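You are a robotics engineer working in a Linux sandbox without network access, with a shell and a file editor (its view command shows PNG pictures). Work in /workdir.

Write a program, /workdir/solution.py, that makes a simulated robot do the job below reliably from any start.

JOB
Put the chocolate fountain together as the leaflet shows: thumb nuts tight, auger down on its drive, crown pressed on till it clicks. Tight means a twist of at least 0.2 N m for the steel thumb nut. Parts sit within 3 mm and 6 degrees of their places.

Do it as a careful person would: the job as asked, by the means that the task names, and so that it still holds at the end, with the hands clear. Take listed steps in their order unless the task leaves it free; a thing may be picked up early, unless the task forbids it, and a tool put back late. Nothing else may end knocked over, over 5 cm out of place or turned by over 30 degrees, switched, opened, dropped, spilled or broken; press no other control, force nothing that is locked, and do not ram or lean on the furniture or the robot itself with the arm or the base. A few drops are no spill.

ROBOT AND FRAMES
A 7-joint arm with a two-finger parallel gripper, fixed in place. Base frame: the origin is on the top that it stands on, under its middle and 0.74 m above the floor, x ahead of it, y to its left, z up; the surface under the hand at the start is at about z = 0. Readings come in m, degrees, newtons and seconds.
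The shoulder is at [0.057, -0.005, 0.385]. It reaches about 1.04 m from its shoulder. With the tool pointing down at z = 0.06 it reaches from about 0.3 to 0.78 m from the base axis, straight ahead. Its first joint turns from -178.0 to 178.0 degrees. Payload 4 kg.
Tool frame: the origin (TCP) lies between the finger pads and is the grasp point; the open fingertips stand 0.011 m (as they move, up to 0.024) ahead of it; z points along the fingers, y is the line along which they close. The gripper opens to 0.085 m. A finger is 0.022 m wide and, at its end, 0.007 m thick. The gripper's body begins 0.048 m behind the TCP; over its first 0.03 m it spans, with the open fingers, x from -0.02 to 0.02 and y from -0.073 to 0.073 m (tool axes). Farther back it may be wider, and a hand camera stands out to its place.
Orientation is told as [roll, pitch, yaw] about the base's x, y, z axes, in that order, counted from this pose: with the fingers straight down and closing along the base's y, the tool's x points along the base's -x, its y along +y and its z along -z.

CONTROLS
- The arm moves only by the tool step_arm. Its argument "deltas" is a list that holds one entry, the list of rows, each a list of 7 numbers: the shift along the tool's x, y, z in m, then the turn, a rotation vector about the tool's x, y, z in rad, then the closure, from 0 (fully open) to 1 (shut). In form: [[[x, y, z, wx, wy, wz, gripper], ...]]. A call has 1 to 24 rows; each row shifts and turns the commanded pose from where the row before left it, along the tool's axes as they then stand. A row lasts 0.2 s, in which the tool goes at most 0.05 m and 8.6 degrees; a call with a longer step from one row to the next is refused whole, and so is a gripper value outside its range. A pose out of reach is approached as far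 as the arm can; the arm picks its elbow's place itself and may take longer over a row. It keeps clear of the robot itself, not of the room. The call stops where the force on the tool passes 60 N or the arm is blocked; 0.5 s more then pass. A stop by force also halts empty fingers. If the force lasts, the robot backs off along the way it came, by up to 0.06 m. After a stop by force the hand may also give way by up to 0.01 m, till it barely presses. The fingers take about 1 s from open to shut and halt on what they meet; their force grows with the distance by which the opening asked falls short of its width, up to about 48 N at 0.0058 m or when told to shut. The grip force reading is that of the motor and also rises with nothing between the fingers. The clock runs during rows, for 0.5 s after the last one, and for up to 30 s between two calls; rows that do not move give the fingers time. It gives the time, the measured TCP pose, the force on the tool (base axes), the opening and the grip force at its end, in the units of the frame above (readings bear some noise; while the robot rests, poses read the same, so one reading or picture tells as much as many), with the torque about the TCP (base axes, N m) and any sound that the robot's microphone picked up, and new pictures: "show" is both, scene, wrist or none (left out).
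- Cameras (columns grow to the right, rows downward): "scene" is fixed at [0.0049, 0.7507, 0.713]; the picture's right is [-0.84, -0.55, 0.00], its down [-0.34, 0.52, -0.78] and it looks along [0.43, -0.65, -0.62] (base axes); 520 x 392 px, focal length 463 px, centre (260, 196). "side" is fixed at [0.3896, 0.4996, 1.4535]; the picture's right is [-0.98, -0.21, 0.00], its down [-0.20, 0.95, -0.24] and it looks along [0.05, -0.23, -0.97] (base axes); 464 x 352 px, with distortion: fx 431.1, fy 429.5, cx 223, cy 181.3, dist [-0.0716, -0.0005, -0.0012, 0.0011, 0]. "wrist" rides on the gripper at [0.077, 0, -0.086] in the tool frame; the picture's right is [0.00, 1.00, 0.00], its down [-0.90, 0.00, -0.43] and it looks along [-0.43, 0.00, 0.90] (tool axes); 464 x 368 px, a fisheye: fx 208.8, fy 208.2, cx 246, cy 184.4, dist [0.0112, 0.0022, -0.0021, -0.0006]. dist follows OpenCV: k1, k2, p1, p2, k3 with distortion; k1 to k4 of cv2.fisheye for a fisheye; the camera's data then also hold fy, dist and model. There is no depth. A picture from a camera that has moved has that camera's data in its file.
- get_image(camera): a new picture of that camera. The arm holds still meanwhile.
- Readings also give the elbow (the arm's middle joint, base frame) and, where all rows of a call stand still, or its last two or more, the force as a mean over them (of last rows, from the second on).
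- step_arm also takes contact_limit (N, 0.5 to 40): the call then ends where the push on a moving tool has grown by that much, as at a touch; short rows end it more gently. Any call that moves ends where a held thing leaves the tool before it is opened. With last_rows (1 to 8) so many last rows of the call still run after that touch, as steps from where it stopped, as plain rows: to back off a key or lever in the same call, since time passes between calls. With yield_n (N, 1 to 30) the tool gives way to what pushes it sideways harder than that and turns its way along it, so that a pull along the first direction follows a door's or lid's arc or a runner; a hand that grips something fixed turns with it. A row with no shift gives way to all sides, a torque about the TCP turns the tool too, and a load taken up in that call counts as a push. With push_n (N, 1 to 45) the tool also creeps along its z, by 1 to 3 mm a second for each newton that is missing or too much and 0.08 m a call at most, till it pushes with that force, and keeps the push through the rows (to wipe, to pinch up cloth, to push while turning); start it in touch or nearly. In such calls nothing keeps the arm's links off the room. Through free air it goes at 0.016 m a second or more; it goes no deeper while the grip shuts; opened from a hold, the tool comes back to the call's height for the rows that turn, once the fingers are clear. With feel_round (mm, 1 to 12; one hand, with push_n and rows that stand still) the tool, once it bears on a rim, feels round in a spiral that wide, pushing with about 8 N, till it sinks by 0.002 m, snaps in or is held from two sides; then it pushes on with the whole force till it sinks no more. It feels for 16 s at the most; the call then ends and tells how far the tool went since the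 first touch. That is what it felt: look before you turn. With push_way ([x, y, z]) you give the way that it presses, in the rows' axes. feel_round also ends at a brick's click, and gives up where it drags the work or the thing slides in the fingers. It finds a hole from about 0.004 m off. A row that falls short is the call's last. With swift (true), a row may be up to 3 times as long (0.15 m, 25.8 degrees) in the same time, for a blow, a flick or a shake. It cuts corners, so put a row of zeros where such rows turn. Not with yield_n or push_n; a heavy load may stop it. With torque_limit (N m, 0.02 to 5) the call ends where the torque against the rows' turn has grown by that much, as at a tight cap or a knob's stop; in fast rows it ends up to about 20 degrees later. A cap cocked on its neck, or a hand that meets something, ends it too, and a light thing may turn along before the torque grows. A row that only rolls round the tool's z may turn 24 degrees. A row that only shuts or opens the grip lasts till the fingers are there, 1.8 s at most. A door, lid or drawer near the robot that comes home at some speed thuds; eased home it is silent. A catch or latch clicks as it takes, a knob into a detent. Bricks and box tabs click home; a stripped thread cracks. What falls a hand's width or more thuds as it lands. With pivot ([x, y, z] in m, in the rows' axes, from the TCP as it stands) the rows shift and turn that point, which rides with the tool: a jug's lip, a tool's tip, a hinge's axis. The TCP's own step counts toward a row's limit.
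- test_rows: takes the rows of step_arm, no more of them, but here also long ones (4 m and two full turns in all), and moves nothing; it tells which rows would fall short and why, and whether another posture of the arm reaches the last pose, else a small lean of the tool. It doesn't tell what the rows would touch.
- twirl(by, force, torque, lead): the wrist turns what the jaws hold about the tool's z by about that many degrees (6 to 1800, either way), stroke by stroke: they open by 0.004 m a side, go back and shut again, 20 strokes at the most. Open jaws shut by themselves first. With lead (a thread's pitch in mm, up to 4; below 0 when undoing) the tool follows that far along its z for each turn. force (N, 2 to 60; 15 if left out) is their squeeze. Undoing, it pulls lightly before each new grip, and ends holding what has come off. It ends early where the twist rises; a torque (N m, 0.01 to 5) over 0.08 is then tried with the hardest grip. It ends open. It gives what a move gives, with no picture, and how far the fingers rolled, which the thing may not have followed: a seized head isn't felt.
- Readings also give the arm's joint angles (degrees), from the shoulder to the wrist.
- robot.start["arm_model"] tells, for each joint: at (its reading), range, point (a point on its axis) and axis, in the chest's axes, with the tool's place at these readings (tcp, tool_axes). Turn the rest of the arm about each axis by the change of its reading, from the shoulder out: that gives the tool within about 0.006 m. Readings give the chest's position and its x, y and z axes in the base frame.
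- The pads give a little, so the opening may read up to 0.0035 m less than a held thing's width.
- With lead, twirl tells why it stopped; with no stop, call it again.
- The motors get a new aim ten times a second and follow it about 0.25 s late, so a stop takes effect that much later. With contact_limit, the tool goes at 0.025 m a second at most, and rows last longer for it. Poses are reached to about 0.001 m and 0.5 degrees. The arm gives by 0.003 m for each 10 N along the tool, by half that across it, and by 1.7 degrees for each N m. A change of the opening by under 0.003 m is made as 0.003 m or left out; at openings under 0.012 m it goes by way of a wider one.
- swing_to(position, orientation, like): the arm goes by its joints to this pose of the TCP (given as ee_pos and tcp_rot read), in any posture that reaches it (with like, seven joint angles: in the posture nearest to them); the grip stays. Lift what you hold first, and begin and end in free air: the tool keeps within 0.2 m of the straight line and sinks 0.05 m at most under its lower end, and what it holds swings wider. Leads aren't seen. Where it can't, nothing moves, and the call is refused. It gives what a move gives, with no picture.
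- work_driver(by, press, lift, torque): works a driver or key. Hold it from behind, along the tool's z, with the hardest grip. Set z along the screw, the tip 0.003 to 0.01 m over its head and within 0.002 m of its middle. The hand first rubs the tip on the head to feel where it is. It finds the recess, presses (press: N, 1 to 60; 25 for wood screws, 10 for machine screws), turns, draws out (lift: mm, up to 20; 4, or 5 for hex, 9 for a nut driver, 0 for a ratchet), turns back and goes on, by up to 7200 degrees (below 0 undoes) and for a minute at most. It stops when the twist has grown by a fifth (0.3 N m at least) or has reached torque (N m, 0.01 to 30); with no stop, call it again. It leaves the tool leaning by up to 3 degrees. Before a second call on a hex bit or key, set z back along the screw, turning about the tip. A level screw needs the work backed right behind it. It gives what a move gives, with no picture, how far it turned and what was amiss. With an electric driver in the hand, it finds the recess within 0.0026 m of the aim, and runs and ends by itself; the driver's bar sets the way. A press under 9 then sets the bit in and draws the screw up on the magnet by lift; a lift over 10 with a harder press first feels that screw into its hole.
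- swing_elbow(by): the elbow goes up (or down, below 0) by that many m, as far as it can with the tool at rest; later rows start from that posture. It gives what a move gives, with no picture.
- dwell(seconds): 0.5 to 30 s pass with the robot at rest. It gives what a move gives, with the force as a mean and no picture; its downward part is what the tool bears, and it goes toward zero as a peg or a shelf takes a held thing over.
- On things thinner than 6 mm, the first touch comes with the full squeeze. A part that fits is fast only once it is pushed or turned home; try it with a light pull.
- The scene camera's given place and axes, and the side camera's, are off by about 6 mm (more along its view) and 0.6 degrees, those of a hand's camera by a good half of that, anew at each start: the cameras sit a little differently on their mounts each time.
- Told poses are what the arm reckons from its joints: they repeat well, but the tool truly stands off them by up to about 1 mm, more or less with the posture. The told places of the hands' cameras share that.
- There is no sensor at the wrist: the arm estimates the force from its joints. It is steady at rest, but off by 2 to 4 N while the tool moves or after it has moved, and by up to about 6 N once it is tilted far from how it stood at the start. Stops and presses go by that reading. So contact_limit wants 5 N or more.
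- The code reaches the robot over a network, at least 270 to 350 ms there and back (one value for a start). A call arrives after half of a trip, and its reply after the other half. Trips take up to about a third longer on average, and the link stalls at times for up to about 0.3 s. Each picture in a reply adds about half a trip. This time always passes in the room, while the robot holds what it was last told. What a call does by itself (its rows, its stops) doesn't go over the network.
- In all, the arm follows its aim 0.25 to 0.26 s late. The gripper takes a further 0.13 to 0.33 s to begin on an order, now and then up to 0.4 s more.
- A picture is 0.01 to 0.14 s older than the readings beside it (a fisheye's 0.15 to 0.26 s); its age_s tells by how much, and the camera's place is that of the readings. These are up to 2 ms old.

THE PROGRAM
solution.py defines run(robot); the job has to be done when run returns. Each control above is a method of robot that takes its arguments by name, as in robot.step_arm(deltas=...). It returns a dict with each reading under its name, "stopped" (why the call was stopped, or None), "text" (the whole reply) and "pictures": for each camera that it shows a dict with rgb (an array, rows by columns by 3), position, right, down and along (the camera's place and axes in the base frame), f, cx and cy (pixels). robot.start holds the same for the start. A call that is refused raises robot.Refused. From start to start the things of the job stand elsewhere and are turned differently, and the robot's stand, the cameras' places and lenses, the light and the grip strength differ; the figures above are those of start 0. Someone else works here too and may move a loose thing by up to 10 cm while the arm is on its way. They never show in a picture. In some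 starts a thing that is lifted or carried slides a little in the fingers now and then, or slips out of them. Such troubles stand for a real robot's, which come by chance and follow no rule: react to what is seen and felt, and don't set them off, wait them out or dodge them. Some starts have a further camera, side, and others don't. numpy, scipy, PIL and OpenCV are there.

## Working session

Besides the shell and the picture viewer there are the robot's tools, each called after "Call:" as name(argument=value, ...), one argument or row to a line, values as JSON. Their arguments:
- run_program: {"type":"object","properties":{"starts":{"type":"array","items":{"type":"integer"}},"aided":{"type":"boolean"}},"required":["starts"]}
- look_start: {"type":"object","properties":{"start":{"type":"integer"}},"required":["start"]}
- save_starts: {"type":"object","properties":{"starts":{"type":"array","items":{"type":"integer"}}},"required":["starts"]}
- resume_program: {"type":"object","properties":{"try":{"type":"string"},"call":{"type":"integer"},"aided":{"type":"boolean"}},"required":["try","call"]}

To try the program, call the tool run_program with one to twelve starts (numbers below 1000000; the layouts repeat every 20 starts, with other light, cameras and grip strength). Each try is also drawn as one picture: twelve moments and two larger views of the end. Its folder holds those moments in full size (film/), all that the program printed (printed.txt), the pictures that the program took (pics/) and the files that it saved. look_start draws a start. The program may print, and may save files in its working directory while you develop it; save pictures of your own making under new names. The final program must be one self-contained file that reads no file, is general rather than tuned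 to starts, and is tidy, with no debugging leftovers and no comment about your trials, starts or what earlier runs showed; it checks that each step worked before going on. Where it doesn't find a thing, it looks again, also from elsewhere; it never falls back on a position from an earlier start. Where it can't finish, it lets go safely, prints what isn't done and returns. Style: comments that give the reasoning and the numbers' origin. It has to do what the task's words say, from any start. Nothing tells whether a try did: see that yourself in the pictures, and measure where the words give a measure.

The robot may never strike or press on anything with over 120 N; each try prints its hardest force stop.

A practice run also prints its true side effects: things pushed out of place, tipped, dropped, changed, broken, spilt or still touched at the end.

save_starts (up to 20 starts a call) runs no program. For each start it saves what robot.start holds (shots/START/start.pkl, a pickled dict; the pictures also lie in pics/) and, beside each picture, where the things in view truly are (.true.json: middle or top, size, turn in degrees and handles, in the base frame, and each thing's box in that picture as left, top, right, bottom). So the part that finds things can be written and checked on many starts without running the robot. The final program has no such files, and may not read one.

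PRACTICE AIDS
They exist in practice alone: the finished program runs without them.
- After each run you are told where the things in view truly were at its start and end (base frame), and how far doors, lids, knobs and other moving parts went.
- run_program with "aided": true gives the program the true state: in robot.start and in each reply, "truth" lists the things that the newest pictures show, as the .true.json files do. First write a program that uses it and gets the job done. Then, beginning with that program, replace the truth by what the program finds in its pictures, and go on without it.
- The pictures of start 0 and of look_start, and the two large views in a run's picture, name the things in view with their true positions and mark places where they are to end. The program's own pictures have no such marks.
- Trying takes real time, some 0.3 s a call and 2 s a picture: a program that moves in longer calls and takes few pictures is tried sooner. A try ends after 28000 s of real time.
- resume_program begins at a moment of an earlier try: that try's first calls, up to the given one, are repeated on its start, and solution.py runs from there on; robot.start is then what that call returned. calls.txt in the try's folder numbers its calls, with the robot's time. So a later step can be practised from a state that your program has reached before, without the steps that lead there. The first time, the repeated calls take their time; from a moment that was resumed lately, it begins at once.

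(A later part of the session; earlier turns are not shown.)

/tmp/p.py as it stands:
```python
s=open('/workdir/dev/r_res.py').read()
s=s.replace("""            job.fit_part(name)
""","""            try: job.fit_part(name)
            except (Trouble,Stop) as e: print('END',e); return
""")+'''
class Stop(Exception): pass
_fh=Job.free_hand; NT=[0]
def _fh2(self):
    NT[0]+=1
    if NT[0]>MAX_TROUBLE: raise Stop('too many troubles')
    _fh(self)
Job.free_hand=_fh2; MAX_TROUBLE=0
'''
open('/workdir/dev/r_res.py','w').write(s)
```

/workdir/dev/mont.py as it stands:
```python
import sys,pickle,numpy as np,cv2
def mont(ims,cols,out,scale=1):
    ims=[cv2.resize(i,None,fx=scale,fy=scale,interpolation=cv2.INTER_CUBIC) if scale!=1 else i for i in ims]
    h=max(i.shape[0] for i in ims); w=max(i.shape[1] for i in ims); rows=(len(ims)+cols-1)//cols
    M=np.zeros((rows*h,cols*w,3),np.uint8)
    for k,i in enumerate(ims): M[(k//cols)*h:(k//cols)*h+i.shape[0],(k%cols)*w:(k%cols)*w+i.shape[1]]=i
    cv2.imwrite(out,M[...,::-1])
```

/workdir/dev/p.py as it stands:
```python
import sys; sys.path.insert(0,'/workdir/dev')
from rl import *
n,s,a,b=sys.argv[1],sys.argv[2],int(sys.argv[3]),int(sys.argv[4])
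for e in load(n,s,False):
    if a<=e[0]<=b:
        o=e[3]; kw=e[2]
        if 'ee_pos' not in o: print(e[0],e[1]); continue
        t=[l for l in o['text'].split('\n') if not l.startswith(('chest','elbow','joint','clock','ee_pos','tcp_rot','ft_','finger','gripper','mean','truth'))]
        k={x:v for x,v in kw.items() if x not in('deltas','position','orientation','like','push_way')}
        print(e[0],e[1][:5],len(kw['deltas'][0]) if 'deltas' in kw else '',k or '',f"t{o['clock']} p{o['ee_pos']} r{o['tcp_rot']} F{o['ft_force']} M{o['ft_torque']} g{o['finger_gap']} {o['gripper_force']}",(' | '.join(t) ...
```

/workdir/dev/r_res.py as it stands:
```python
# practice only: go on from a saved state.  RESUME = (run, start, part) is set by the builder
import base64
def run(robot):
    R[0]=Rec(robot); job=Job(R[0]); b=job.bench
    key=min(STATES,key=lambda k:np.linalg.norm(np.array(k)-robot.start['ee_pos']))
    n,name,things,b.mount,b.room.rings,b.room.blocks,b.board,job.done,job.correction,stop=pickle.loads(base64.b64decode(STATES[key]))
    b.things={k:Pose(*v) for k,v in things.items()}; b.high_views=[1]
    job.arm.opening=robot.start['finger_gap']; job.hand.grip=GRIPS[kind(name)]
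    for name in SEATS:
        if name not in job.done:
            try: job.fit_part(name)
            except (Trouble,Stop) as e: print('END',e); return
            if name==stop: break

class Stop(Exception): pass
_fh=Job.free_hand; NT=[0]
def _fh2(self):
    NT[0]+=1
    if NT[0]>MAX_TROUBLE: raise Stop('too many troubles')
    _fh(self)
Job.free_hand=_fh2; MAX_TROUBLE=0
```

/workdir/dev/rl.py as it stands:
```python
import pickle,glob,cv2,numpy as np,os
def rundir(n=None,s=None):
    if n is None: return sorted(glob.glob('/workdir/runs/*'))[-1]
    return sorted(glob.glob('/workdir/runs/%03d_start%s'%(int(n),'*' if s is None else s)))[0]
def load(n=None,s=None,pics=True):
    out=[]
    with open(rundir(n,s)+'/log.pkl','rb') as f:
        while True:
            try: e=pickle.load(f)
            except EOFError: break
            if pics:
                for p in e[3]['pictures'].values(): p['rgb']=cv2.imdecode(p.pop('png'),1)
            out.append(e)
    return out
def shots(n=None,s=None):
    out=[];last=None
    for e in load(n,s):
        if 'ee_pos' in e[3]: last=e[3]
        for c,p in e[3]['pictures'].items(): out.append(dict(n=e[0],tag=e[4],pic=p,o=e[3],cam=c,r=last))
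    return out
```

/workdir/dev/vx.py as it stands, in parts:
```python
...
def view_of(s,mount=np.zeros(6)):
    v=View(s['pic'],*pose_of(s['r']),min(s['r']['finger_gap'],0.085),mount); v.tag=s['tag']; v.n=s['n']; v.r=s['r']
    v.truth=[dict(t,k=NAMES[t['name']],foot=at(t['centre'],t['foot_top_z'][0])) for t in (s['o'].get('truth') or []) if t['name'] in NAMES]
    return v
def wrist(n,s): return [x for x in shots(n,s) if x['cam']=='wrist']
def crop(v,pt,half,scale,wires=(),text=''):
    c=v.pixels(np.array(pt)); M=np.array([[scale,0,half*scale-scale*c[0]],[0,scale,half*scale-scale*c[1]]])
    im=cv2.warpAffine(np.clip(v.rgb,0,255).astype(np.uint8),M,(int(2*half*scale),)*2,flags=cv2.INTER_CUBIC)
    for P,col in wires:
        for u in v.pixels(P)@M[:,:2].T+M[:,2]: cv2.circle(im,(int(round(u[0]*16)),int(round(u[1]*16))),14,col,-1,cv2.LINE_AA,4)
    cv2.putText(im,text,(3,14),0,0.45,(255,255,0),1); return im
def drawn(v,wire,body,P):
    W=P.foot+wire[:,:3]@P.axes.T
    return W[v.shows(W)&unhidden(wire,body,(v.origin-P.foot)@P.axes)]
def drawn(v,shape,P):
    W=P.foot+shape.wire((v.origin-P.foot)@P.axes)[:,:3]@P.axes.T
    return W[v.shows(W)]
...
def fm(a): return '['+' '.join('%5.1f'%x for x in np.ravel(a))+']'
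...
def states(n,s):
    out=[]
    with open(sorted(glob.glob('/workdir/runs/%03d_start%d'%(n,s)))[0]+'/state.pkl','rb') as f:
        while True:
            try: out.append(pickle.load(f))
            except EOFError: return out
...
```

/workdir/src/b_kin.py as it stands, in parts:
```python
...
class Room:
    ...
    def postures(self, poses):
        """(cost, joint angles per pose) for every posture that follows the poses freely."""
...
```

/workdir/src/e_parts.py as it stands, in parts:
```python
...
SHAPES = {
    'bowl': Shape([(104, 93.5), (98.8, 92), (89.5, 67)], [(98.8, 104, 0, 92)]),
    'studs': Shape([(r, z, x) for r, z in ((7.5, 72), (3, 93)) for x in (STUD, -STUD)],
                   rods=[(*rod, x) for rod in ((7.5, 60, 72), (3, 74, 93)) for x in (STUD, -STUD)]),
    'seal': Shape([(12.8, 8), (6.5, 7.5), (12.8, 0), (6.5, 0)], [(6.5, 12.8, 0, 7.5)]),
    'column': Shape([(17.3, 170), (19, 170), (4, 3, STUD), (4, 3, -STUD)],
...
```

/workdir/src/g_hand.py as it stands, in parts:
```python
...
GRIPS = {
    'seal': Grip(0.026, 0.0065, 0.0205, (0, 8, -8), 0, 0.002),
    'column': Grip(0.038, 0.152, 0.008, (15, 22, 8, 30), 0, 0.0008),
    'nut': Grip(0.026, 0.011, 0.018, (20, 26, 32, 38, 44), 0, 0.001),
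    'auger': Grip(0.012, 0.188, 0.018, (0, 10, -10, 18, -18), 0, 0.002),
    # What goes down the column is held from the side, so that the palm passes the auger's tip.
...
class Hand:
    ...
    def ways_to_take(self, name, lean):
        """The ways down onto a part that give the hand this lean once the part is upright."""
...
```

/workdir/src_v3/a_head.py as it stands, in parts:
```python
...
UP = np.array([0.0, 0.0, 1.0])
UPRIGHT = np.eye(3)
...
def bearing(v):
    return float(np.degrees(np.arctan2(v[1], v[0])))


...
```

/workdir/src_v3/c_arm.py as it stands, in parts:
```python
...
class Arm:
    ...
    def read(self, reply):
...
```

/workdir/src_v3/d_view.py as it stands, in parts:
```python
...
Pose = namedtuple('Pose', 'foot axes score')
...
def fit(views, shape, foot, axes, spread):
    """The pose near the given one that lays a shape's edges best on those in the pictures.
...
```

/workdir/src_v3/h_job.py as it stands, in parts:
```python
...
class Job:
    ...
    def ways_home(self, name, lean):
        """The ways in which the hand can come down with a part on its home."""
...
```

Call:
run_program(
  starts=[135,122,116,117,118,119],
)

```text
start 135: the program ran to its end; ended at 1239 s after 511 calls; force stops 0; side effects: none; picture: runs/031_start135/film.png
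truly, at the start (base frame, m): chocolate fountain base middle [0.44, 0.082, 0.047], turned 162.0 degrees; shaft seal middle [0.328, 0.269, 0.024], turned 131.0 degrees; fountain column middle [0.152, 0.174, 0.105], turned 131.0 degrees; fountain auger middle [0.07, 0.268, 0.104], turned 131.0 degrees; large fountain tier middle [0.669, -0.199, 0.025], turned 134.0 degrees; spacer sleeve middle [0.259, 0.211, 0.032], turned 131.0 degrees; middle fountain tier middle [0.661, -0.043, 0.025], turned 134.0 degrees; spacer sleeve middle [0.201, 0.277, 0.032], turned 131.0 degrees; small fountain tier middle [0.792, -0.101, 0.025], turned 134.0 degrees; fountain crown middle [0.143, 0.343, 0.034], turned 131.0 degrees; steel thumb nut middle [0.275, 0.329, 0.028], turned 131.0 degrees; steel thumb nut middle [0.223, 0.389, 0.028], turned 131.0 degrees
truly, at the end (base frame, m): chocolate fountain base middle [0.439, 0.082, 0.047], turned 163.0 degrees; shaft seal middle [0.44, 0.082, 0.064], turned 57.0 degrees; fountain column middle [0.439, 0.082, 0.157], turned 163.0 degrees; fountain auger middle [0.44, 0.082, 0.168], turned -21.0 degrees; large fountain tier middle [0.439, 0.082, 0.121], turned 119.0 degrees; spacer sleeve middle [0.439, 0.083, 0.154], turned 133.0 degrees; middle fountain tier middle [0.439, 0.082, 0.164], turned 133.0 degrees; spacer sleeve middle [0.439, 0.082, 0.197], turned 116.0 degrees; small fountain tier middle [0.439, 0.082, 0.207], turned 119.0 degrees; fountain crown middle [0.439, 0.082, 0.246], turned -168.0 degrees; steel thumb nut middle [0.489, 0.067, 0.083], turned 23.0 degrees; steel thumb nut middle [0.39, 0.097, 0.083], turned -115.0 degrees; fountain leaflet middle [0.362, -0.24, 0.133], turned 132.0 degrees; fountain tray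 middle [0.681, -0.115, 0.006], turned 134.0 degrees
The fountain is put together.

start 122: the program ran to its end; ended at 1169 s after 500 calls; force stops 0; side effects: none; picture: runs/031_start122/film.png
truly, at the start (base frame, m): chocolate fountain base middle [0.379, 0.115, 0.047], turned 46.0 degrees; shaft seal middle [0.289, 0.346, 0.024], turned 131.0 degrees; fountain column middle [0.112, 0.253, 0.105], turned 131.0 degrees; fountain auger middle [0.03, 0.348, 0.104], turned 131.0 degrees; large fountain tier middle [0.658, -0.189, 0.025], turned 142.0 degrees; spacer sleeve middle [0.22, 0.289, 0.032], turned 131.0 degrees; middle fountain tier middle [0.628, -0.036, 0.025], turned 142.0 degrees; spacer sleeve middle [0.162, 0.356, 0.032], turned 131.0 degrees; small fountain tier middle [0.766, -0.074, 0.025], turned 142.0 degrees; fountain crown middle [0.105, 0.423, 0.034], turned 131.0 degrees; steel thumb nut middle [0.237, 0.407, 0.028], turned 131.0 degrees; steel thumb nut middle [0.185, 0.468, 0.028], turned 131.0 degrees; fountain parts board middle [0.155, 0.349, 0.01], turned 131.0 degrees
truly, at the end (base frame, m): chocolate fountain base middle [0.379, 0.112, 0.047], turned 48.0 degrees; shaft seal middle [0.379, 0.112, 0.064], turned 87.0 degrees; fountain column middle [0.379, 0.112, 0.157], turned 48.0 degrees; fountain auger middle [0.379, 0.112, 0.168], turned 53.0 degrees; large fountain tier middle [0.38, 0.112, 0.121], turned 142.0 degrees; spacer sleeve middle [0.38, 0.111, 0.154], turned 84.0 degrees; middle fountain tier middle [0.379, 0.112, 0.164], turned 157.0 degrees; spacer sleeve middle [0.379, 0.112, 0.197], turned 85.0 degrees; small fountain tier middle [0.379, 0.113, 0.207], turned -142.0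 degrees; fountain crown middle [0.379, 0.112, 0.246], turned 41.0 degrees; steel thumb nut middle [0.413, 0.151, 0.083], turned 177.0 degrees; steel thumb nut middle [0.344, 0.073, 0.083], turned 6.0 degrees
The fountain is put together.

start 116: the program ran to its end; ended at 1058 s after 447 calls; force stops 0; side effects: none; picture: runs/031_start116/film.png
truly, at the start (base frame, m): chocolate fountain base middle [0.51, 0.12, 0.047], turned -143.0 degrees; shaft seal middle [0.387, 0.259, 0.024], turned 124.0 degrees; fountain column middle [0.199, 0.188, 0.105], turned 124.0 degrees; fountain auger middle [0.13, 0.293, 0.104], turned 124.0 degrees; large fountain tier middle [0.722, -0.237, 0.025], turned 134.0 degrees; spacer sleeve middle [0.311, 0.211, 0.032], turned 124.0 degrees; middle fountain tier middle [0.713, -0.081, 0.025], turned 134.0 degrees; spacer sleeve middle [0.262, 0.284, 0.032], turned 124.0 degrees; small fountain tier middle [0.844, -0.138, 0.025], turned 134.0 degrees; fountain crown middle [0.213, 0.357, 0.034], turned 124.0 degrees; steel thumb nut middle [0.343, 0.325, 0.028], turned 124.0 degrees; steel thumb nut middle [0.298, 0.392, 0.028], turned 124.0 degrees; fountain leaflet middle [0.353, -0.293, 0.133], turned 125.0 degrees; fountain tray middle [0.734, -0.153, 0.006], turned 134.0 degrees
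truly, at the end (base frame, m): chocolate fountain base middle [0.509, 0.12, 0.047], turned -142.0 degrees; shaft seal middle [0.51, 0.12, 0.064], turned 98.0 degrees; fountain column middle [0.509, 0.12, 0.157], turned 38.0 degrees; fountain auger middle [0.509, 0.121, 0.168], turned 37.0 degrees; large fountain tier middle [0.509, 0.12, 0.121], turned 149.0 degrees; spacer sleeve middle [0.509, 0.12, 0.153], turned 123.0 degrees; middle fountain tier middle [0.509, 0.12, 0.164], turned 150.0 degrees; spacer sleeve middle [0.509, 0.12, 0.196], turned 109.0 degrees; small fountain tier middle [0.509, 0.12, 0.207], turned 120.0 degrees; fountain crown middle [0.509, 0.12, 0.246], turned 56.0 degrees; steel thumb nut middle [0.55, 0.152, 0.083], turned 162.0 degrees; steel thumb nut middle [0.468, 0.089, 0.083], turned -36.0 degrees; fountain parts board middle [0.254, 0.278, 0.01], turned 124.0 degrees
The fountain is put together.

start 117: the program ran to its end; ended at 1309 s after 533 calls; force stops 0; side effects: none; picture: runs/031_start117/film.png
truly, at the start (base frame, m): chocolate fountain base middle [0.467, 0.037, 0.047], turned -115.0 degrees; shaft seal middle [0.344, 0.289, 0.024], turned 133.0 degrees; fountain column middle [0.17, 0.189, 0.105], turned 133.0 degrees; fountain auger middle [0.085, 0.28, 0.104], turned 133.0 degrees; large fountain tier middle [0.639, -0.272, 0.025], turned 130.0 degrees; spacer sleeve middle [0.276, 0.229, 0.032], turned 133.0 degrees; middle fountain tier middle [0.641, -0.116, 0.025], turned 130.0 degrees; spacer sleeve middle [0.216, 0.293, 0.032], turned 133.0 degrees; small fountain tier middle [0.768, -0.181, 0.025], turned 130.0 degrees; fountain crown middle [0.156, 0.358, 0.034], turned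 133.0 degrees; steel thumb nut middle [0.289, 0.347, 0.028], turned 133.0 degrees; steel thumb nut middle [0.235, 0.406, 0.028], turned 133.0 degrees; fountain parts board middle [0.209, 0.286, 0.01], turned 133.0 degrees
truly, at the end (base frame, m): chocolate fountain base middle [0.467, 0.037, 0.047], turned -115.0 degrees; shaft seal middle [0.467, 0.037, 0.064], turned 59.0 degrees; fountain column middle [0.466, 0.037, 0.157], turned 65.0 degrees; fountain auger middle [0.467, 0.037, 0.168], turned 65.0 degrees; large fountain tier middle [0.466, 0.037, 0.121], turned 131.0 degrees; spacer sleeve middle [0.465, 0.037, 0.154], turned 118.0 degrees; middle fountain tier middle [0.465, 0.037, 0.164], turned 131.0 degrees; spacer sleeve middle [0.466, 0.037, 0.197], turned 102.0 degrees; small fountain tier middle [0.466, 0.037, 0.207], turned 120.0 degrees; fountain crown middle [0.466, 0.037, 0.246], turned -152.0 degrees; steel thumb nut middle [0.488, 0.085, 0.083], turned 162.0 degrees; steel thumb nut middle [0.445, -0.01, 0.083], turned 166.0 degrees
column: the part slipped out of the fingers
nut 2: the part slipped out of the fingers
crown: it does not go home
The fountain is put together.

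start 118: the program ran to its end; ended at 1172 s after 476 calls; force stops 0; side effects: none; picture: runs/031_start118/film.png
truly, at the start (base frame, m): chocolate fountain base middle [0.475, 0.133, 0.047], turned 56.0 degrees; shaft seal middle [0.365, 0.317, 0.024], turned 130.0 degrees; fountain column middle [0.186, 0.227, 0.105], turned 130.0 degrees; fountain auger middle [0.106, 0.323, 0.104], turned 130.0 degrees; large fountain tier middle [0.692, -0.163, 0.025], turned 131.0 degrees; spacer sleeve middle [0.294, 0.261, 0.032], turned 130.0 degrees; middle fountain tier middle [0.691, -0.007, 0.025], turned 131.0 degrees; spacer sleeve middle [0.238, 0.329, 0.032], turned 130.0 degrees; small fountain tier middle [0.819, -0.07, 0.025], turned 131.0 degrees; fountain crown middle [0.182, 0.397, 0.034], turned 130.0 degrees; steel thumb nut middle [0.314, 0.379, 0.028], turned 130.0 degrees; steel thumb nut middle [0.262, 0.44, 0.028], turned 130.0 degrees; fountain parts board middle [0.23, 0.322, 0.01], turned 130.0 degrees
truly, at the end (base frame, m): chocolate fountain base middle [0.475, 0.133, 0.047], turned 56.0 degrees; shaft seal middle [0.475, 0.133, 0.064], turned 85.0 degrees; fountain column middle [0.476, 0.133, 0.157], turned 55.0 degrees; fountain auger middle [0.475, 0.133, 0.168], turned 58.0 degrees; large fountain tier middle [0.475, 0.133, 0.121], turned 127.0 degrees; middle fountain tier middle [0.475, 0.132, 0.164], turned 131.0 degrees; spacer sleeve middle [0.475, 0.133, 0.197], turned 101.0 degrees; small fountain tier middle [0.819, -0.07, 0.025], turned 131.0 degrees; fountain crown middle [0.182, 0.397, 0.034], turned 130.0 degrees; steel thumb nut middle [0.445, 0.09, 0.083], turned -24.0 degrees; fountain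 tray middle [0.708, -0.079, 0.006], turned 131.0 degrees; fountain leaflet middle [0.402, -0.285, 0.133], turned 146.0 degrees
small: no grip for it is within reach
small: no grip for it is within reach
small: no grip for it is within reach
small: no grip for it is within reach
small: no grip for it is within reach
small: no grip for it is within reach
small: no grip for it is within reach
Stopped: no grip for it is within reach.  Not fitted: small, crown

start 119: the program ran to its end; ended at 1116 s after 467 calls; force stops 0; side effects: none; picture: runs/031_start119/film.png
truly, at the start (base frame, m): chocolate fountain base middle [0.402, -0.23, 0.047], turned -69.0 degrees; shaft seal middle [0.401, 0.007, 0.024], turned 87.0 degrees; fountain column middle [0.208, 0.062, 0.105], turned 87.0 degrees; fountain auger middle [0.214, 0.187, 0.104], turned 87.0 degrees; large fountain tier middle [0.294, -0.608, 0.025], turned 88.0 degrees; spacer sleeve middle [0.311, 0.013, 0.032], turned 87.0 degrees; middle fountain tier middle [0.399, -0.493, 0.025], turned 88.0 degrees; spacer sleeve middle [0.315, 0.101, 0.032], turned 87.0 degrees; small fountain tier middle [0.45, -0.627, 0.025], turned 88.0 degrees; fountain crown middle [0.32, 0.189, 0.034], turned 87.0 degrees; steel thumb nut middle [0.405, 0.087, 0.028], turned 87.0 degrees; steel thumb nut middle [0.409, 0.167, 0.028], turned 87.0 degrees
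truly, at the end (base frame, m): chocolate fountain base middle [0.401, -0.23, 0.047], turned -69.0 degrees; fountain column middle [0.402, -0.23, 0.157], turned 111.0 degrees; fountain auger middle [0.401, -0.229, 0.168], turned 23.0 degrees; large fountain tier middle [0.402, -0.231, 0.121], turned 88.0 degrees; spacer sleeve middle [0.401, -0.23, 0.154], turned 72.0 degrees; middle fountain tier middle [0.401, -0.23, 0.164], turned 91.0 degrees; spacer sleeve middle [0.401, -0.23, 0.197], turned 57.0 degrees; small fountain tier middle [0.401, -0.23, 0.207], turned 94.0 degrees; fountain crown middle [0.402, -0.23, 0.246], turned 131.0 degrees; fountain tray middle [0.362, -0.558, 0.006], turned 88.0 degrees
small: the part slipped out of the fingers
The fountain is put together.
```

```bash
cd /workdir && cat dev/plan1.py | head -30; sed -n '/== crown/,$p' runs/031_start117/dbg.txt; grep -h "drawn" runs/031_*/dbg.txt; sed -n '/== sleeve 2/,$p' runs/031_start118/dbg.txt | head -30
```

```text
exec(open('/workdir/dev/vx.py').read())
def DBG(*a): pass
def truth(s):
    T={}
    for f in glob.glob(f'/workdir/shots/{s}/pics/*.true.json'):
        d=json.load(open(f)); d=d['things'] if isinstance(d,dict) else d
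        for t in d:
            if t['name'] in NAMES: T[(NAMES[t['name']],tuple(t['centre']))]=t
    return T
class Fake:
    def __init__(s,n): s.start=pickle.load(open(f'/workdir/shots/{n}/start.pkl','rb')); s.start.setdefault('stopped',None); s.start.setdefault('text','')
def setup(s):
    j=Job(Fake(s)); b=j.bench; cnt={}
    for (k,c),t in truth(s).items():
        if k in('nut','sleeve'): cnt[k]=cnt.get(k,0)+1; n=f'{k} {cnt[k]}'
        else: n=k
        if k in SHAPES and not t['tilt']: b.note(n,Pose(at(c,t['foot_top_z'][0]),rot_z(t['yaw']),1))
        if k=='column' and t['tilt']: A=rot_z(t['yaw'])@rot_of([np.radians(91.8),0,0]); b.note(n,Pose(np.array(c)-.085*A[:,2],A,1))
        if k=='leaflet': b.room.rings['leaflet']=[(*(np.array(c)+rot_z(t['yaw'])@[x,y,0])[:2],0,.03,0,.285-abs(y)*2.4) for x in np.linspace(-.2,.2,9) for y in(-.08,-.04,0,.04,.08)]
    m=np.mean([b.things[n].foot for n in b.things if kind(n) in('sleeve','crown','seal')],0); b.board=(at(m,.02),UPRIGHT,np.array([.2,.2]))
    return j
if __name__=='__main__':
  import time
  for s in map(int,sys.argv[1:]):
    j=setup(s); b=j.bench; out=[]; t0=time.time()
    for name in SEATS:
        if name in b.things:
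            try:
                j.hand.grip=GRIPS[kind(name)] if stands(b.things[name]) else LYING_GRIPS[name]; lean=j.hand.best_lean(name,lambda lean:j.ways_home(name,lean)); pk=next(j.arm.ranked(j.hand.ways_to_take(name,lean),j.arm.q)); cost=pk.cost
                pl=next(j.arm.ranked(j.ways_home(name,lean),pk.q)); j.arm.q=pl.q; sk=kind(name)=="nut" and next(j.arm.ranked(j.strokes(name),pl.q))
469 == crown 1166.1
472 there crown [0.4 -0.3 -0.0] 0.38
475 there crown [-0.7 0.0 0.0] 0.42
484 hold crown [0.8 -0.1 0.3] 0.8 tilt 0.5 s 0.46/0.41
486 hold crown [0.8 -0.1 0.1] 0.8 tilt 0.3 s 0.45/0.41
488 enter crown [0.0 0.0] stop 234.5 [1.6 -2.3 -0.1]
489 down crown stop 1.2 [1.9 -2.2 0.2]
496 press 14 7.1 [-1.8 2.2 13.9] 0.0215 False
497 press 20 6.8 [-3.8 2.3 20.9] 0.0215 False
498 press 26 6.6 [-5.1 2.1 25.2] 0.0221 False
499 press 32 6.5 [-6.7 1.7 31.3] 0.0221 False
500 press 38 6.3 [-9.8 0.7 39.3] 0.0224 False
501 press 45 6.3 [-14.6 1.7 45.8] 0.0195 False
503 TROUBLE it does not go home
511 base moved [0.0 -0.1] turn 0.0 0.30
518 seen crown [1.6 -0.9 2.9] 0.32
523 press 14 -0.1 [1.0 -0.4 13.8] 0.0208 False
524 press 20 -0.3 [-0.6 -0.5 19.8] 0.0208 False
525 press 26 -1.3 [-3.8 -0.1 27.4] 0.0211 True
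530 base [2.2 -0.6] 0.41
530 seen crown [2.7 -1.7 0.5] 0.34
70 drawn out [8.7 5.0 0.0] 0.0078
72 drawn out [9.7 2.6 0.0] 0.0078
71 drawn out [30.0 0.0 0.0] 0.0074
379 == sleeve 2 957.0
383 there sleeve 2 [0.2 -0.3 0.0] 0.54
386 there sleeve 2 [0.0 0.3 0.0] 0.49
392 hold sleeve 2 [-0.5 -0.2 -0.9] 0.5 tilt 1.3 s 0.54/0.46
394 hold sleeve 2 [-0.2 -0.2 -0.1] 0.3 tilt 0.8 s 0.52/0.46
396 enter sleeve 2 [0.0 0.0] stop 228.8 [0.1 -3.0 0.8]
398 down sleeve 2 stop 0.2 [-1.0 -2.0 0.7]
400 == small 994.2
400 TROUBLE no grip for it is within reach
409 base moved [-0.1 0.1] turn 0.0 0.59
414 found small [818.4 -70.2 4.0] [0.0 0.0 1.0] 0.36
414 TROUBLE no grip for it is within reach
422 base moved [-0.4 -0.1] turn 0.0 0.60
426 found small [817.8 -70.5 4.0] [0.0 0.0 1.0] 0.40
426 TROUBLE no grip for it is within reach
434 base moved [0.1 0.1] turn 0.0 0.61
438 found small [817.9 -70.4 4.0] [0.0 0.0 1.0] 0.40
438 TROUBLE no grip for it is within reach
446 base moved [-0.1 -0.2] turn 0.0 0.62
450 found small [817.5 -70.3 4.0] [0.0 0.0 1.0] 0.38
450 TROUBLE no grip for it is within reach
458 base moved [-0.0 0.2] turn 0.0 0.60
462 found small [818.1 -70.2 4.0] [0.0 0.0 1.0] 0.39
462 TROUBLE no grip for it is within reach
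470 base moved [0.1 0.1] turn 0.0 0.61
474 found small [818.0 -70.1 4.0] [0.0 0.0 1.0] 0.38
474 TROUBLE no grip for it is within reach
```

```bash
cd /workdir && cat > dev/restore.py <<'E'
exec(open('/workdir/dev/vx.py').read())
def restore(run,s,name):
    L=load(run,s,False); st=[x for x in states(run,s) if x[1]==name][0]
    n,_,things,mount,rings,blocks,board,done,corr=st
    r=[e for e in L if e[0]<=n and 'ee_pos' in e[3]][-1][3]
    class Rb: start=r
    j=Job(Rb); b=j.bench
    b.things={k:Pose(*v) for k,v in things.items()}; b.mount=mount; b.room.rings=dict(rings); b.room.blocks=dict(blocks); b.board=board; j.done=done; j.correction=corr; b.high_views=[1]
    return j
E
cat > /tmp/t6.py <<'E'
exec(open('/workdir/dev/restore.py').read())
j=restore(31,118,'small'); h=j.hand; h.grip=GRIPS['small']; arm=j.arm
print({k:len(v) for k,v in arm.room.rings.items()})
print(np.round(arm.room.rings['leaflet'],2)[:,[0,1,5]].tolist())
for lean in (-20,-28,-35,-42,-50,-58):
    W=h.ways_to_take('small',lean); H=j.ways_home('small',lean)
    print(lean,'take',[(int(bearing(-w[1][1][1][:,0]*0+np.cross(UP,w[1][1][1][:,1]))),int(min(w[0],999)),len(arm.room.postures(w[1]))) for w in W if arm.room.postures(w[1])])
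    print('    home',sum(np.isfinite(w[0]) and len(arm.room.postures(w[1]))>0 for w in H))
E
python3 /tmp/t6.py; python3 dev/p.py 31 117 489 530 70
```

```text
{'robot': 2, 'bowl': 1, 'crown': 2, 'leaflet': 72, 'small': 4, 'seal': 1, 'column': 6, 'nut 1': 2, 'nut 2': 2, 'auger': 2, 'large': 4, 'sleeve 1': 1, 'middle': 4, 'sleeve 2': 1}
[[0.58, -0.32, 0.07], [0.82, -0.07, 0.07], [0.3, -0.18, 0.14], [0.47, -0.27, 0.12], [0.32, -0.15, 0.09], [0.34, -0.17, 0.11], [0.55, -0.33, 0.1], [0.37, -0.18, 0.08], [0.48, -0.25, 0.08], [0.57, -0.34, 0.13], [0.37, -0.15, 0.07], [0.82, -0.05, 0.08], [0.51, -0.3, 0.14], [0.34, -0.14, 0.08], [0.35, -0.21, 0.14], [0.37, -0.21, 0.13], [0.39, -0.22, 0.11], [0.56, -0.35, 0.13], [0.4, -0.26, 0.18], [0.36, -0.21, 0.13], [0.49, -0.3, 0.13], [0.46, -0.27, 0.13], [0.49, -0.33, 0.16], [0.52, -0.35, 0.2], [0.29, -0.15, 0.12], [0.43, -0.27, 0.14], [0.4, -0.21, 0.11], [0.52, -0.37, 0.22], [0.45, -0.3, 0.17], [0.29, -0.18, 0.15], [0.54, -0.39, 0.18], [0.46, -0.31, 0.18], [0.33, -0.22, 0.19], [0.39, -0.3, 0.22], [0.54, -0.42, 0.21], [0.48, -0.35, 0.21], [0.38, -0.25, 0.19], [0.42, -0.33, 0.23], [0.32, -0.24, 0.21], [0.28, -0.2, 0.2], [0.25, -0.17, 0.18], [0.33, -0.21, 0.18], [0.23, -0.17, 0.19], [0.34, -0.26, 0.22], [0.5, -0.39, 0.25], [0.39, -0.3, 0.21], [0.24, -0.21, 0.25], [0.57, -0.43, 0.19], [0.46, -0.35, 0.22], [0.54, -0.45, 0.28], [0.31, -0.26, 0.25], [0.39, -0.33, 0.26], [0.28, -0.24, 0.25], [0.51, -0.4, 0.23], [0.43, -0.35, 0.27], [0.25, -0.22, 0.24], [0.37, -0.33, 0.27], [0.45, -0.38, 0.28], [0.48, -0.39, 0.28], [0.4, -0.35, 0.27], [0.34, -0.29, 0.27], [0.23, -0.2, 0.25], [0.3, -0.27, 0.27], [0.24, -0.22, 0.26], [0.43, -0.37, 0.28], [0.45, -0.39, 0.27], [0.53, -0.43, 0.27], [0.31, -0.29, 0.28], [0.42, -0.36, 0.27], [0.39, -0.33, 0.27], [0.34, -0.31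, 0.28], [0.29, -0.28, 0.28]]
-20 take [(0, 999, 8), (15, 999, 7), (30, 999, 9), (44, 999, 9), (59, 999, 8), (-60, 999, 9), (-44, 999, 9), (-29, 999, 9), (-15, 999, 7)]
    home 24
-28 take [(0, 999, 8), (15, 999, 8), (30, 999, 9), (44, 999, 9), (59, 999, 9), (-75, 999, 9), (-60, 999, 9), (-44, 999, 9), (-29, 999, 9), (-15, 999, 9)]
    home 24
-35 take [(0, 999, 10), (15, 999, 8), (30, 999, 9), (44, 999, 9), (59, 999, 9), (-75, 999, 9), (-60, 999, 9), (-44, 999, 9), (-29, 999, 10), (-15, 999, 9)]
    home 21
-42 take [(0, 999, 10), (15, 999, 10), (30, 999, 10), (44, 999, 10), (59, 999, 10), (-75, 999, 10), (-60, 999, 10), (-44, 999, 10), (-29, 999, 9), (-15, 999, 9)]
    home 16
-50 take [(0, 999, 8), (15, 999, 9), (30, 999, 10), (44, 999, 10), (59, 999, 10), (-60, 999, 10), (-44, 999, 10), (-29, 999, 9), (-15, 999, 8)]
    home 14
-58 take [(0, 999, 7), (15, 999, 9), (30, 999, 10), (44, 999, 10), (59, 999, 10), (-60, 999, 10), (-44, 999, 8), (-29, 999, 7), (-15, 999, 7)]
    home 12
489 step_ 7 {'contact_limit': 7} t1207.0 p[0.4655, 0.0361, 0.2654] r[0.6, 0.4, -135.2] F[1.9, -2.2, 0.2] M[-0.1, -0.08, -0.1] g0.0564 37.9 stopped in row 4: the force on the tool changed by as much as was aske
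490 step_ 1  t1208.6 p[0.4643, 0.0385, 0.2653] r[0.3, 0.1, -135.2] F[-0.5, -1.0, -0.2] M[0.18, -0.1, -0.08] g0.0713 0.0 
491 step_ 5  t1210.5 p[0.464, 0.0383, 0.3263] r[0.4, 0.2, -135.2] F[-0.2, -2.1, -1.3] M[0.23, -0.06, -0.09] g0.0713 0.0 
492 step_ 1  t1212.4 p[0.4639, 0.0386, 0.3255] r[0.3, 0.1, -135.2] F[-0.2, -1.8, -1.2] M[0.2, -0.06, -0.09] g0.0208 0.0 
493 swing   t1213.7 p[0.464, 0.0372, 0.3199] r[0.3, 0.1, -135.2] F[-0.6, 0.4, -1.0] M[-0.11, -0.12, 0.1] g0.0208 0.0 
494 step_ 6 {'contact_limit': 12} t1215.8 p[0.4637, 0.0372, 0.292] r[0.3, 0.1, -135.2] F[-0.6, 0.8, 1.8] M[-0.23, -0.18, -0.03] g0.0208 0.1 
495 step_ 14 {'contact_limit': 7} t1218.9 p[0.4635, 0.0368, 0.2786] r[0.0, 0.2, -135.1] F[-0.5, -0.9, 1.8] M[0.03, -0.15, -0.06] g0.0211 0.5 stopped in row 11: the force on the tool changed by as much as was ask
496 step_ 8 {'push_n': 14} t1221.3 p[0.4634, 0.0377, 0.2769] r[-0.3, 0.1, -135.0] F[-1.8, 2.2, 13.9] M[-0.09, 0.22, -0.1] g0.0215 2.0 
497 step_ 8 {'push_n': 20} t1223.8 p[0.4634, 0.0377, 0.2766] r[-0.5, 0.1, -135.0] F[-3.8, 2.3, 20.9] M[-0.06, 0.36, -0.09] g0.0215 2.8 
498 step_ 8 {'push_n': 26} t1226.3 p[0.4634, 0.0377, 0.2764] r[-0.6, 0.1, -135.0] F[-5.1, 2.1, 25.2] M[-0.01, 0.46, -0.07] g0.0221 4.1 
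499 step_ 8 {'push_n': 32} t1228.8 p[0.4633, 0.0378, 0.2763] r[-0.8, 0.1, -134.9] F[-6.7, 1.7, 31.3] M[0.07, 0.6, -0.06] g0.0221 4.0 
500 step_ 8 {'push_n': 38} t1231.3 p[0.4634, 0.0377, 0.2761] r[-1.0, 0.0, -134.9] F[-9.8, 0.7, 39.3] M[0.15, 0.84, -0.03] g0.0224 6.5 
501 step_ 8 {'push_n': 45} t1233.8 p[0.4623, 0.0388, 0.2761] r[-1.2, 0.0, -134.6] F[-14.6, 1.7, 45.8] M[0.24, 0.73, -0.05] g0.0195 7.4 
502 step_ 6  t1235.8 p[0.4627, 0.0377, 0.3211] r[0.0, 0.1, -135.0] F[-1.9, 1.8, 1.3] M[-0.35, -0.31, -0.08] g0.0208 0.0 
503 step_ 1  t1237.7 p[0.4626, 0.0376, 0.3207] r[0.0, 0.1, -135.0] F[-1.9, 1.8, 1.5] M[-0.36, -0.33, -0.08] g0.0495 0.2 
504 step_ 1  t1239.2 p[0.4626, 0.0376, 0.3207] r[-0.1, 0.1, -135.0] F[-1.9, 1.9, 1.4] M[-0.36, -0.33, -0.08] g0.0617 0.0 
505 step_ 6  t1241.3 p[0.4628, 0.0376, 0.3812] r[0.0, 0.1, -135.0] F[-0.3, 0.2, -1.0] M[-0.1, -0.16, -0.11] g0.062 0.0 
506 swing   t1251.7 p[0.4862, 0.119, 0.2873] r[0.0, 28.8, 74.7] F[0.2, -0.6, 0.4] M[0.14, -0.15, -0.23] g0.0617 0.0 
507 step_ 1  t1252.8 p[0.4868, 0.1191, 0.2566] r[0.1, 29.0, 74.4] F[1.2, 0.6, 1.1] M[-0.08, 0.01, -0.29] g0.0617 0.0 
508 get_image
509 swing   t1258.7 p[0.8492, 0.045, 0.3519] r[10.7, 55.2, -167.0] F[-1.2, 1.2, 0.8] M[-0.09, 0.06, -0.09] g0.0617 0.2 
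510 swing   t1263.9 p[0.4988, -0.0416, 0.2568] r[0.0, 28.9, -65.3] F[-0.8, 0.5, -1.7] M[-0.07, -0.08, 0.01] g0.0617 0.0 
511 get_image
512 step_ 1  t1267.3 p[0.4991, -0.041, 0.2867] r[0.0, 28.8, -65.2] F[-1.8, 0.3, 1.2] M[-0.23, -0.27, -0.14] g0.0617 0.0 
513 swing   t1273.5 p[0.469, 0.0422, 0.3502] r[0.3, -9.9, 44.3] F[-1.1, -1.1, 1.3] M[0.02, -0.14, -0.02] g0.0617 0.1 
514 step_ 1  t1274.8 p[0.4688, 0.0423, 0.3202] r[0.0, -10.1, 44.3] F[0.1, -0.8, -1.0] M[-0.07, -0.04, -0.02] g0.0617 0.1 
515 get_image
516 swing   t1280.0 p[0.7001, 0.0108, 0.4353] r[-13.7, -55.2, 12.6] F[0.0, 1.1, 1.8] M[-0.14, 0.23, -0.07] g0.0617 0.1 
517 swing   t1284.5 p[0.4694, 0.0325, 0.3209] r[0.0, -9.9, -35.4] F[0.8, 1.1, 1.2] M[-0.15, 0.08, -0.06] g0.062 0.0 
518 get_image
519 step_ 1  t1287.3 p[0.4697, 0.0323, 0.3208] r[0.0, -9.9, -35.4] F[1.0, 1.3, 1.2] M[-0.18, 0.1, -0.06] g0.0211 0.1 
520 swing   t1289.0 p[0.4638, 0.0369, 0.3201] r[0.1, 0.2, -44.9] F[-2.2, -1.6, -0.2] M[0.23, -0.36, -0.07] g0.0211 0.1 
521 step_ 6 {'contact_limit': 12} t1291.1 p[0.4637, 0.0366, 0.2915] r[0.0, 0.2, -44.9] F[-1.1, 0.3, 2.3] M[-0.11, -0.33, -0.03] g0.0211 0.1 
522 step_ 14 {'contact_limit': 7} t1295.0 p[0.4652, 0.0367, 0.2699] r[0.1, 0.1, -44.9] F[2.6, 0.0, 0.7] M[-0.18, -0.1, 0.04] g0.0208 0.1 stopped in row 14: the force on the tool changed by as much as was ask
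523 step_ 8 {'push_n': 14} t1297.5 p[0.4653, 0.0369, 0.2697] r[0.4, -0.1, -44.9] F[1.0, -0.4, 13.8] M[-0.12, -0.04, 0.03] g0.0208 0.1 
524 step_ 8 {'push_n': 20} t1300.0 p[0.4657, 0.0372, 0.2695] r[0.4, -0.1, -44.9] F[-0.6, -0.5, 19.8] M[-0.15, 0.0, 0.03] g0.0208 0.1 
525 step_ 8 {'push_n': 26} t1302.5 p[0.4661, 0.0368, 0.2685] r[0.4, -0.1, -44.9] F[-3.8, -0.1, 27.4] M[-0.27, -0.12, 0.06] g0.0211 0.1 heard: snap
526 step_ 6  t1304.6 p[0.4637, 0.037, 0.3209] r[0.1, 0.0, -44.9] F[-1.6, 0.7, -1.3] M[-0.18, -0.32, -0.08] g0.0211 0.0 
527 step_ 1  t1306.2 p[0.4637, 0.0371, 0.3208] r[0.1, 0.0, -44.9] F[-1.9, 0.7, -1.2] M[-0.17, -0.37, -0.07] g0.0505 0.0 
528 get_image
529 swing   t1308.4 p[0.4994, 0.0725, 0.3511] r[0.0, 0.0, -44.8] F[-0.3, -0.1, -1.4] M[-0.08, -0.15, -0.07] g0.0505 0.1 
530 get_image
```

```bash
cd /workdir && grep -v "there\|nut \[\|pried\|stop [0-9]* [0-9]*$" runs/031_start117/dbg.txt | cut -c1-110; cat > /tmp/t7.py <<'E'
exec(open('/workdir/dev/vx.py').read())
for run,ss in ((31,(117,135,122,116,118,119)),(29,(101,103,105,109,114,115))):
  for s in ss:
    st=states(run,s); 
    print(s,'mount',fm(1000*st[0][3][:3]),fm(np.degrees(st[0][3][3:])),'bowl',*[fm(1000*x[2]['bowl'][0][:2]) for x in (st[1],st[-1])],'corr',fm(1000*st[-1][8][:2]))
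E
python3 /tmp/t7.py
```

```text
29 base moved [-0.1 -6.5] turn 65.6 0.50
29 == seal 74.8
43 hold seal [0.6 0.5 -0.4] 0.8 tilt 2.1 s 0.55/0.47
43 base [1.3 0.2] 0.55
45 hold seal [0.3 0.5 -0.0] 0.6 tilt 1.8 s 0.52/0.47
47 enter seal [0.0 0.0] stop 74.3 [0.9 0.4 0.6]
48 down seal stop 4.7 [4.1 -1.2 -4.3]
55 press 14 -0.3 [-1.0 2.0 12.5] 0.0158 False
60 base [1.2 0.6] 0.50
60 seen seal [1.8 0.8 0.5] 0.48
60 == column 129.5
70 drawn out [8.7 5.0 0.0] 0.0078
73 TROUBLE the part slipped out of the fingers
80 found column [166.6 218.7 20.0] [0.0 0.0 1.0] 0.42
94 hold column [-0.5 -0.6 1.2] 1.6 tilt 0.5 s 0.46/0.49
94 base [1.6 1.4] 0.47
96 hold column [0.2 -0.2 -0.2] 0.5 tilt 0.4 s 0.40/0.49
98 enter column [0.0 0.0] stop 79.2 [-1.2 0.1 -1.6]
99 down column stop 1.1 [-1.7 1.7 -4.4]
104 base [1.6 1.8] 0.53
104 seen column [0.2 0.8 -1.6] 0.37
104 == nut 1 226.9
108 ends nut 1 0.49 0.22
111 ends nut 1 0.50 0.21
117 hold nut 1 [-0.9 -0.2 -0.3] 0.9 tilt 0.1 s 0.41/0.48
117 base [0.1 0.5] 0.51
119 hold nut 1 [-0.4 -0.1 -0.5] 0.4 tilt 0.0 s 0.43/0.48
121 enter nut 1 [0.0 0.0] stop 83.7 [1.6 -0.1 1.4]
122 down nut 1 stop 8.2 [1.9 0.9 -0.9]
197 == nut 2 507.9
201 ends nut 2 0.50 0.23
204 ends nut 2 0.55 0.23
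207 TROUBLE the part slipped out of the fingers
214 spots [('[233.5 405.5 30.6]', '0.16')]
219 find nut 2 [(0, 0, 0.47), (90, -77, 0.24)]
219 found nut 2 [234.4 404.6 20.0] [0.0 0.0 1.0] 0.47
222 ends nut 2 0.53 0.23
225 ends nut 2 0.60 0.22
234 hold nut 2 [-0.0 0.2 -0.3] 0.2 tilt 0.2 s 0.41/0.56
234 base [1.1 0.9] 0.50
236 hold nut 2 [-0.2 0.2 0.2] 0.3 tilt 0.3 s 0.46/0.56
238 enter nut 2 [0.0 0.0] stop 87.6 [-3.5 -1.2 0.1]
241 hold nut 2 [-0.5 0.3 -0.2] 0.6 tilt 0.4 s 0.48/0.56
243 enter nut 2 [1.7 1.0] stop 83.4 [-2.8 0.1 1.9]
244 down nut 2 stop 7.9 [-2.5 0.3 1.8]
321 == auger 868.8
328 base moved [-2.1 1.1] turn 0.0 0.35
341 hold auger [-0.2 0.6 0.0] 0.6 tilt 0.3 s 0.42/0.43
343 hold auger [-0.1 0.1 -0.3] 0.1 tilt 0.3 s 0.39/0.43
345 enter auger [0.0 0.0] stop 227.7 [-0.3 2.7 0.2]
348 down auger stop 8.9 [-0.8 0.9 -1.7]
353 base [4.0 0.5] 0.53
353 seen auger [0.5 -1.2 9.6] 0.56
360 base [3.1 1.0] 0.50
360 seen auger [2.7 -0.5 0.0] 0.73
360 == large 952.4
374 hold large [0.1 -0.6 -0.7] 0.6 tilt 0.4 s 0.40/0.34
376 hold large [-0.4 -0.2 -1.6] 0.4 tilt 1.8 s 0.39/0.34
378 enter large [0.0 0.0] stop 203.6 [0.8 1.7 -1.0]
380 down large stop 0.4 [-0.9 2.1 0.4]
382 == sleeve 1 1003.9
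395 hold sleeve 1 [-0.3 -0.7 -1.0] 0.7 tilt 1.1 s 0.49/0.42
397 hold sleeve 1 [-0.0 -0.5 -1.0] 0.5 tilt 1.2 s 0.43/0.42
399 enter sleeve 1 [0.0 0.0] stop 229.5 [-0.6 -0.2 1.0]
401 down sleeve 1 stop -0.5 [1.5 -1.4 2.6]
403 == middle 1044.2
417 hold middle [0.1 -0.9 -3.3] 0.9 tilt 2.3 s 0.43/0.37
419 hold middle [-0.4 0.0 -0.5] 0.4 tilt 0.2 s 0.38/0.37
421 enter middle [0.0 0.0] stop 204.8 [4.1 1.5 -0.4]
423 down middle stop -2.1 [-1.4 -1.5 -0.2]
425 == sleeve 2 1086.2
438 hold sleeve 2 [0.2 -1.3 -0.8] 1.3 tilt 1.1 s 0.43/0.42
440 hold sleeve 2 [-0.2 0.3 -0.7] 0.4 tilt 0.6 s 0.52/0.42
442 enter sleeve 2 [0.0 0.0] stop 229.2 [2.0 -3.0 0.1]
444 down sleeve 2 stop -0.8 [0.9 -0.6 1.8]
446 == small 1124.2
459 hold small [-0.7 0.3 -1.6] 0.7 tilt 0.1 s 0.36/0.32
461 hold small [-0.8 -0.4 4.3] 0.9 tilt 1.9 s 0.38/0.32
463 enter small [0.0 0.0] stop 204.2 [-1.0 1.1 -1.7]
465 down small stop 5.8 [-1.4 1.5 -0.2]
466 down small stop 5.8 [-0.8 0.4 1.3]
467 down small stop 5.8 [0.2 -0.6 1.5]
469 == crown 1166.1
484 hold crown [0.8 -0.1 0.3] 0.8 tilt 0.5 s 0.46/0.41
486 hold crown [0.8 -0.1 0.1] 0.8 tilt 0.3 s 0.45/0.41
488 enter crown [0.0 0.0] stop 234.5 [1.6 -2.3 -0.1]
489 down crown stop 1.2 [1.9 -2.2 0.2]
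496 press 14 7.1 [-1.8 2.2 13.9] 0.0215 False
497 press 20 6.8 [-3.8 2.3 20.9] 0.0215 False
498 press 26 6.6 [-5.1 2.1 25.2] 0.0221 False
499 press 32 6.5 [-6.7 1.7 31.3] 0.0221 False
500 press 38 6.3 [-9.8 0.7 39.3] 0.0224 False
501 press 45 6.3 [-14.6 1.7 45.8] 0.0195 False
503 TROUBLE it does not go home
511 base moved [0.0 -0.1] turn 0.0 0.30
518 seen crown [1.6 -0.9 2.9] 0.32
523 press 14 -0.1 [1.0 -0.4 13.8] 0.0208 False
524 press 20 -0.3 [-0.6 -0.5 19.8] 0.0208 False
525 press 26 -1.3 [-3.8 -0.1 27.4] 0.0211 True
530 base [2.2 -0.6] 0.41
530 seen crown [2.7 -1.7 0.5] 0.34
117 mount [ -1.0   2.1  -1.5] [  0.4  -0.1   0.1] bowl [465.8  36.0] [463.7  37.2] corr [  0.0   0.0]
135 mount [ -0.5   1.4  -2.9] [ -0.1   0.1   0.3] bowl [439.6  81.0] [438.9  81.0] corr [  0.0   0.0]
122 mount [ -0.1  -0.4   0.3] [ -0.1   0.4  -0.0] bowl [378.5 114.8] [378.0 112.7] corr [  0.0   0.0]
116 mount [  0.5   1.7  -0.2] [  0.3   0.4  -0.1] bowl [509.9 120.7] [509.2 120.6] corr [  0.0   0.0]
118 mount [ -4.4  -0.1   2.9] [ -0.3  -0.1  -0.2] bowl [474.7 133.6] [474.9 133.4] corr [  0.0   0.0]
119 mount [ -1.3  -1.9   2.9] [ -0.3  -0.2   0.1] bowl [401.3 -230.4] [401.2 -230.5] corr [  0.0   0.0]
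101 mount [  0.0  -1.3  -5.6] [ -0.1   0.3   0.0] bowl [460.2 148.4] [460.6 148.2] corr [  0.0   0.0]
103 mount [ -2.2   2.0 -10.4] [ -0.7   0.1  -0.1] bowl [478.7 177.0] [482.9 181.5] corr [  0.0   0.0]
105 mount [ -1.7  -0.4  -0.1] [ -0.2   0.1  -0.1] bowl [470.8  89.9] [470.5  90.2] corr [  0.0   0.0]
109 mount [  2.8  -1.1   1.1] [  0.1  -0.2   0.1] bowl [443.6 -142.1] [443.6 -141.8] corr [  0.0   0.0]
114 mount [ -3.7  -1.3  -4.5] [ -0.1   0.1  -0.2] bowl [477.8  72.0] [477.7  72.5] corr [  0.0   0.0]
115 mount [  2.3   2.5  -8.3] [  0.1   0.3  -0.2] bowl [440.4  82.9] [440.3  83.3] corr [  0.0   0.0]
```

```bash
cd /workdir && python3 dev/p.py 31 117 67 74 60; cat > /tmp/t8.py <<'E'
exec(open('/workdir/dev/vx.py').read())
st=states(31,117); mount=st[1][3]
V=[view_of(x,mount) for x in wrist(31,117) if 321<x['n']<=328]
ims=[]
for foot in ([0.4637,0.0372,0],[0.4665,0.037,0]):
    P=fit(V,SHAPES['bowl'],np.array(foot),UPRIGHT,(0.3,0.3,0,0,0,0)); print(fm(1000*P.foot),P.score)
for v in V:
    P=fit([v],SHAPES['bowl'],np.array([0.4665,0.037,0]),UPRIGHT,(2,2,0,0,0,0)); print(v.n,fm(1000*P.foot),P.score,fm(1000*v.origin))
    P2=fit([v],SHAPES['bowl'],np.array([0.4665,0.037,0]),UPRIGHT,(2,2,3,0,0,0)); print('  free z',fm(1000*P2.foot),P2.score)
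    ims.append(crop(v,[0.4665,0.037,0.09],95,4,[(drawn(v,SHAPES['bowl'],Pose(np.array([0.4668,0.037,0]),UPRIGHT,1)),(0,255,0))]))
cv2.imwrite('v/a.png',np.hstack(ims)[...,::-1])
E
python3 /tmp/t8.py
```

```text
67 step_ 1  t146.2 p[0.1719, 0.1916, 0.1796] r[0.1, -15.1, -137.9] F[-0.9, 0.6, 0.2] M[0.0, -0.33, 0.08] g0.038 38.2 
68 get_image
69 step_ 3  t148.9 p[0.1711, 0.1912, 0.1851] r[0.1, -15.1, -137.9] F[-2.6, 1.7, -2.1] M[-0.22, -0.5, -0.02] g0.038 37.8 
70 step_ 3 {'contact_limit': 12} t150.3 p[0.1798, 0.1962, 0.1861] r[0.1, -15.1, -137.9] F[-1.9, 1.1, -3.2] M[-0.25, -0.36, 0.04] g0.038 37.5 
71 step_ 11 {'contact_limit': 20} t153.4 p[0.1798, 0.1963, 0.24] r[0.1, -15.0, -137.9] F[-1.2, 0.0, -3.4] M[-0.08, -0.2, -0.22] g0.038 37.6 
72 step_ 2  t154.7 p[0.1797, 0.196, 0.3008] r[0.1, -15.1, -137.9] F[-2.9, 2.6, -3.7] M[-0.34, -0.43, 0.04] g0.038 38.1 
73 swing   t156.3 p[0.2013, 0.1991, 0.3005] r[0.2, -15.1, -142.9] F[-1.8, 0.3, 0.0] M[-0.08, -0.38, -0.04] g0.0261 0.0 heard: thud | stopped: the held thing left the tool; the com
74 step_ 1  t158.0 p[0.2008, 0.1993, 0.3005] r[0.1, -15.1, -142.8] F[-1.3, 0.4, -0.2] M[-0.09, -0.32, -0.05] g0.0541 0.0 
[463.7  37.2   0.0] 0.3470953547270613
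[466.9  36.9   0.0] 0.2873213621902103
325 [467.5  37.2   0.0] 0.46056616532760813 [482.9  95.0 370.4]
  free z [467.5  37.1  -0.5] 0.46525335781795635
328 [463.7  37.2   0.0] 0.577360162441837 [490.1 -21.4 370.5]
  free z [463.7  37.2   0.6] 0.5855575949893151
```

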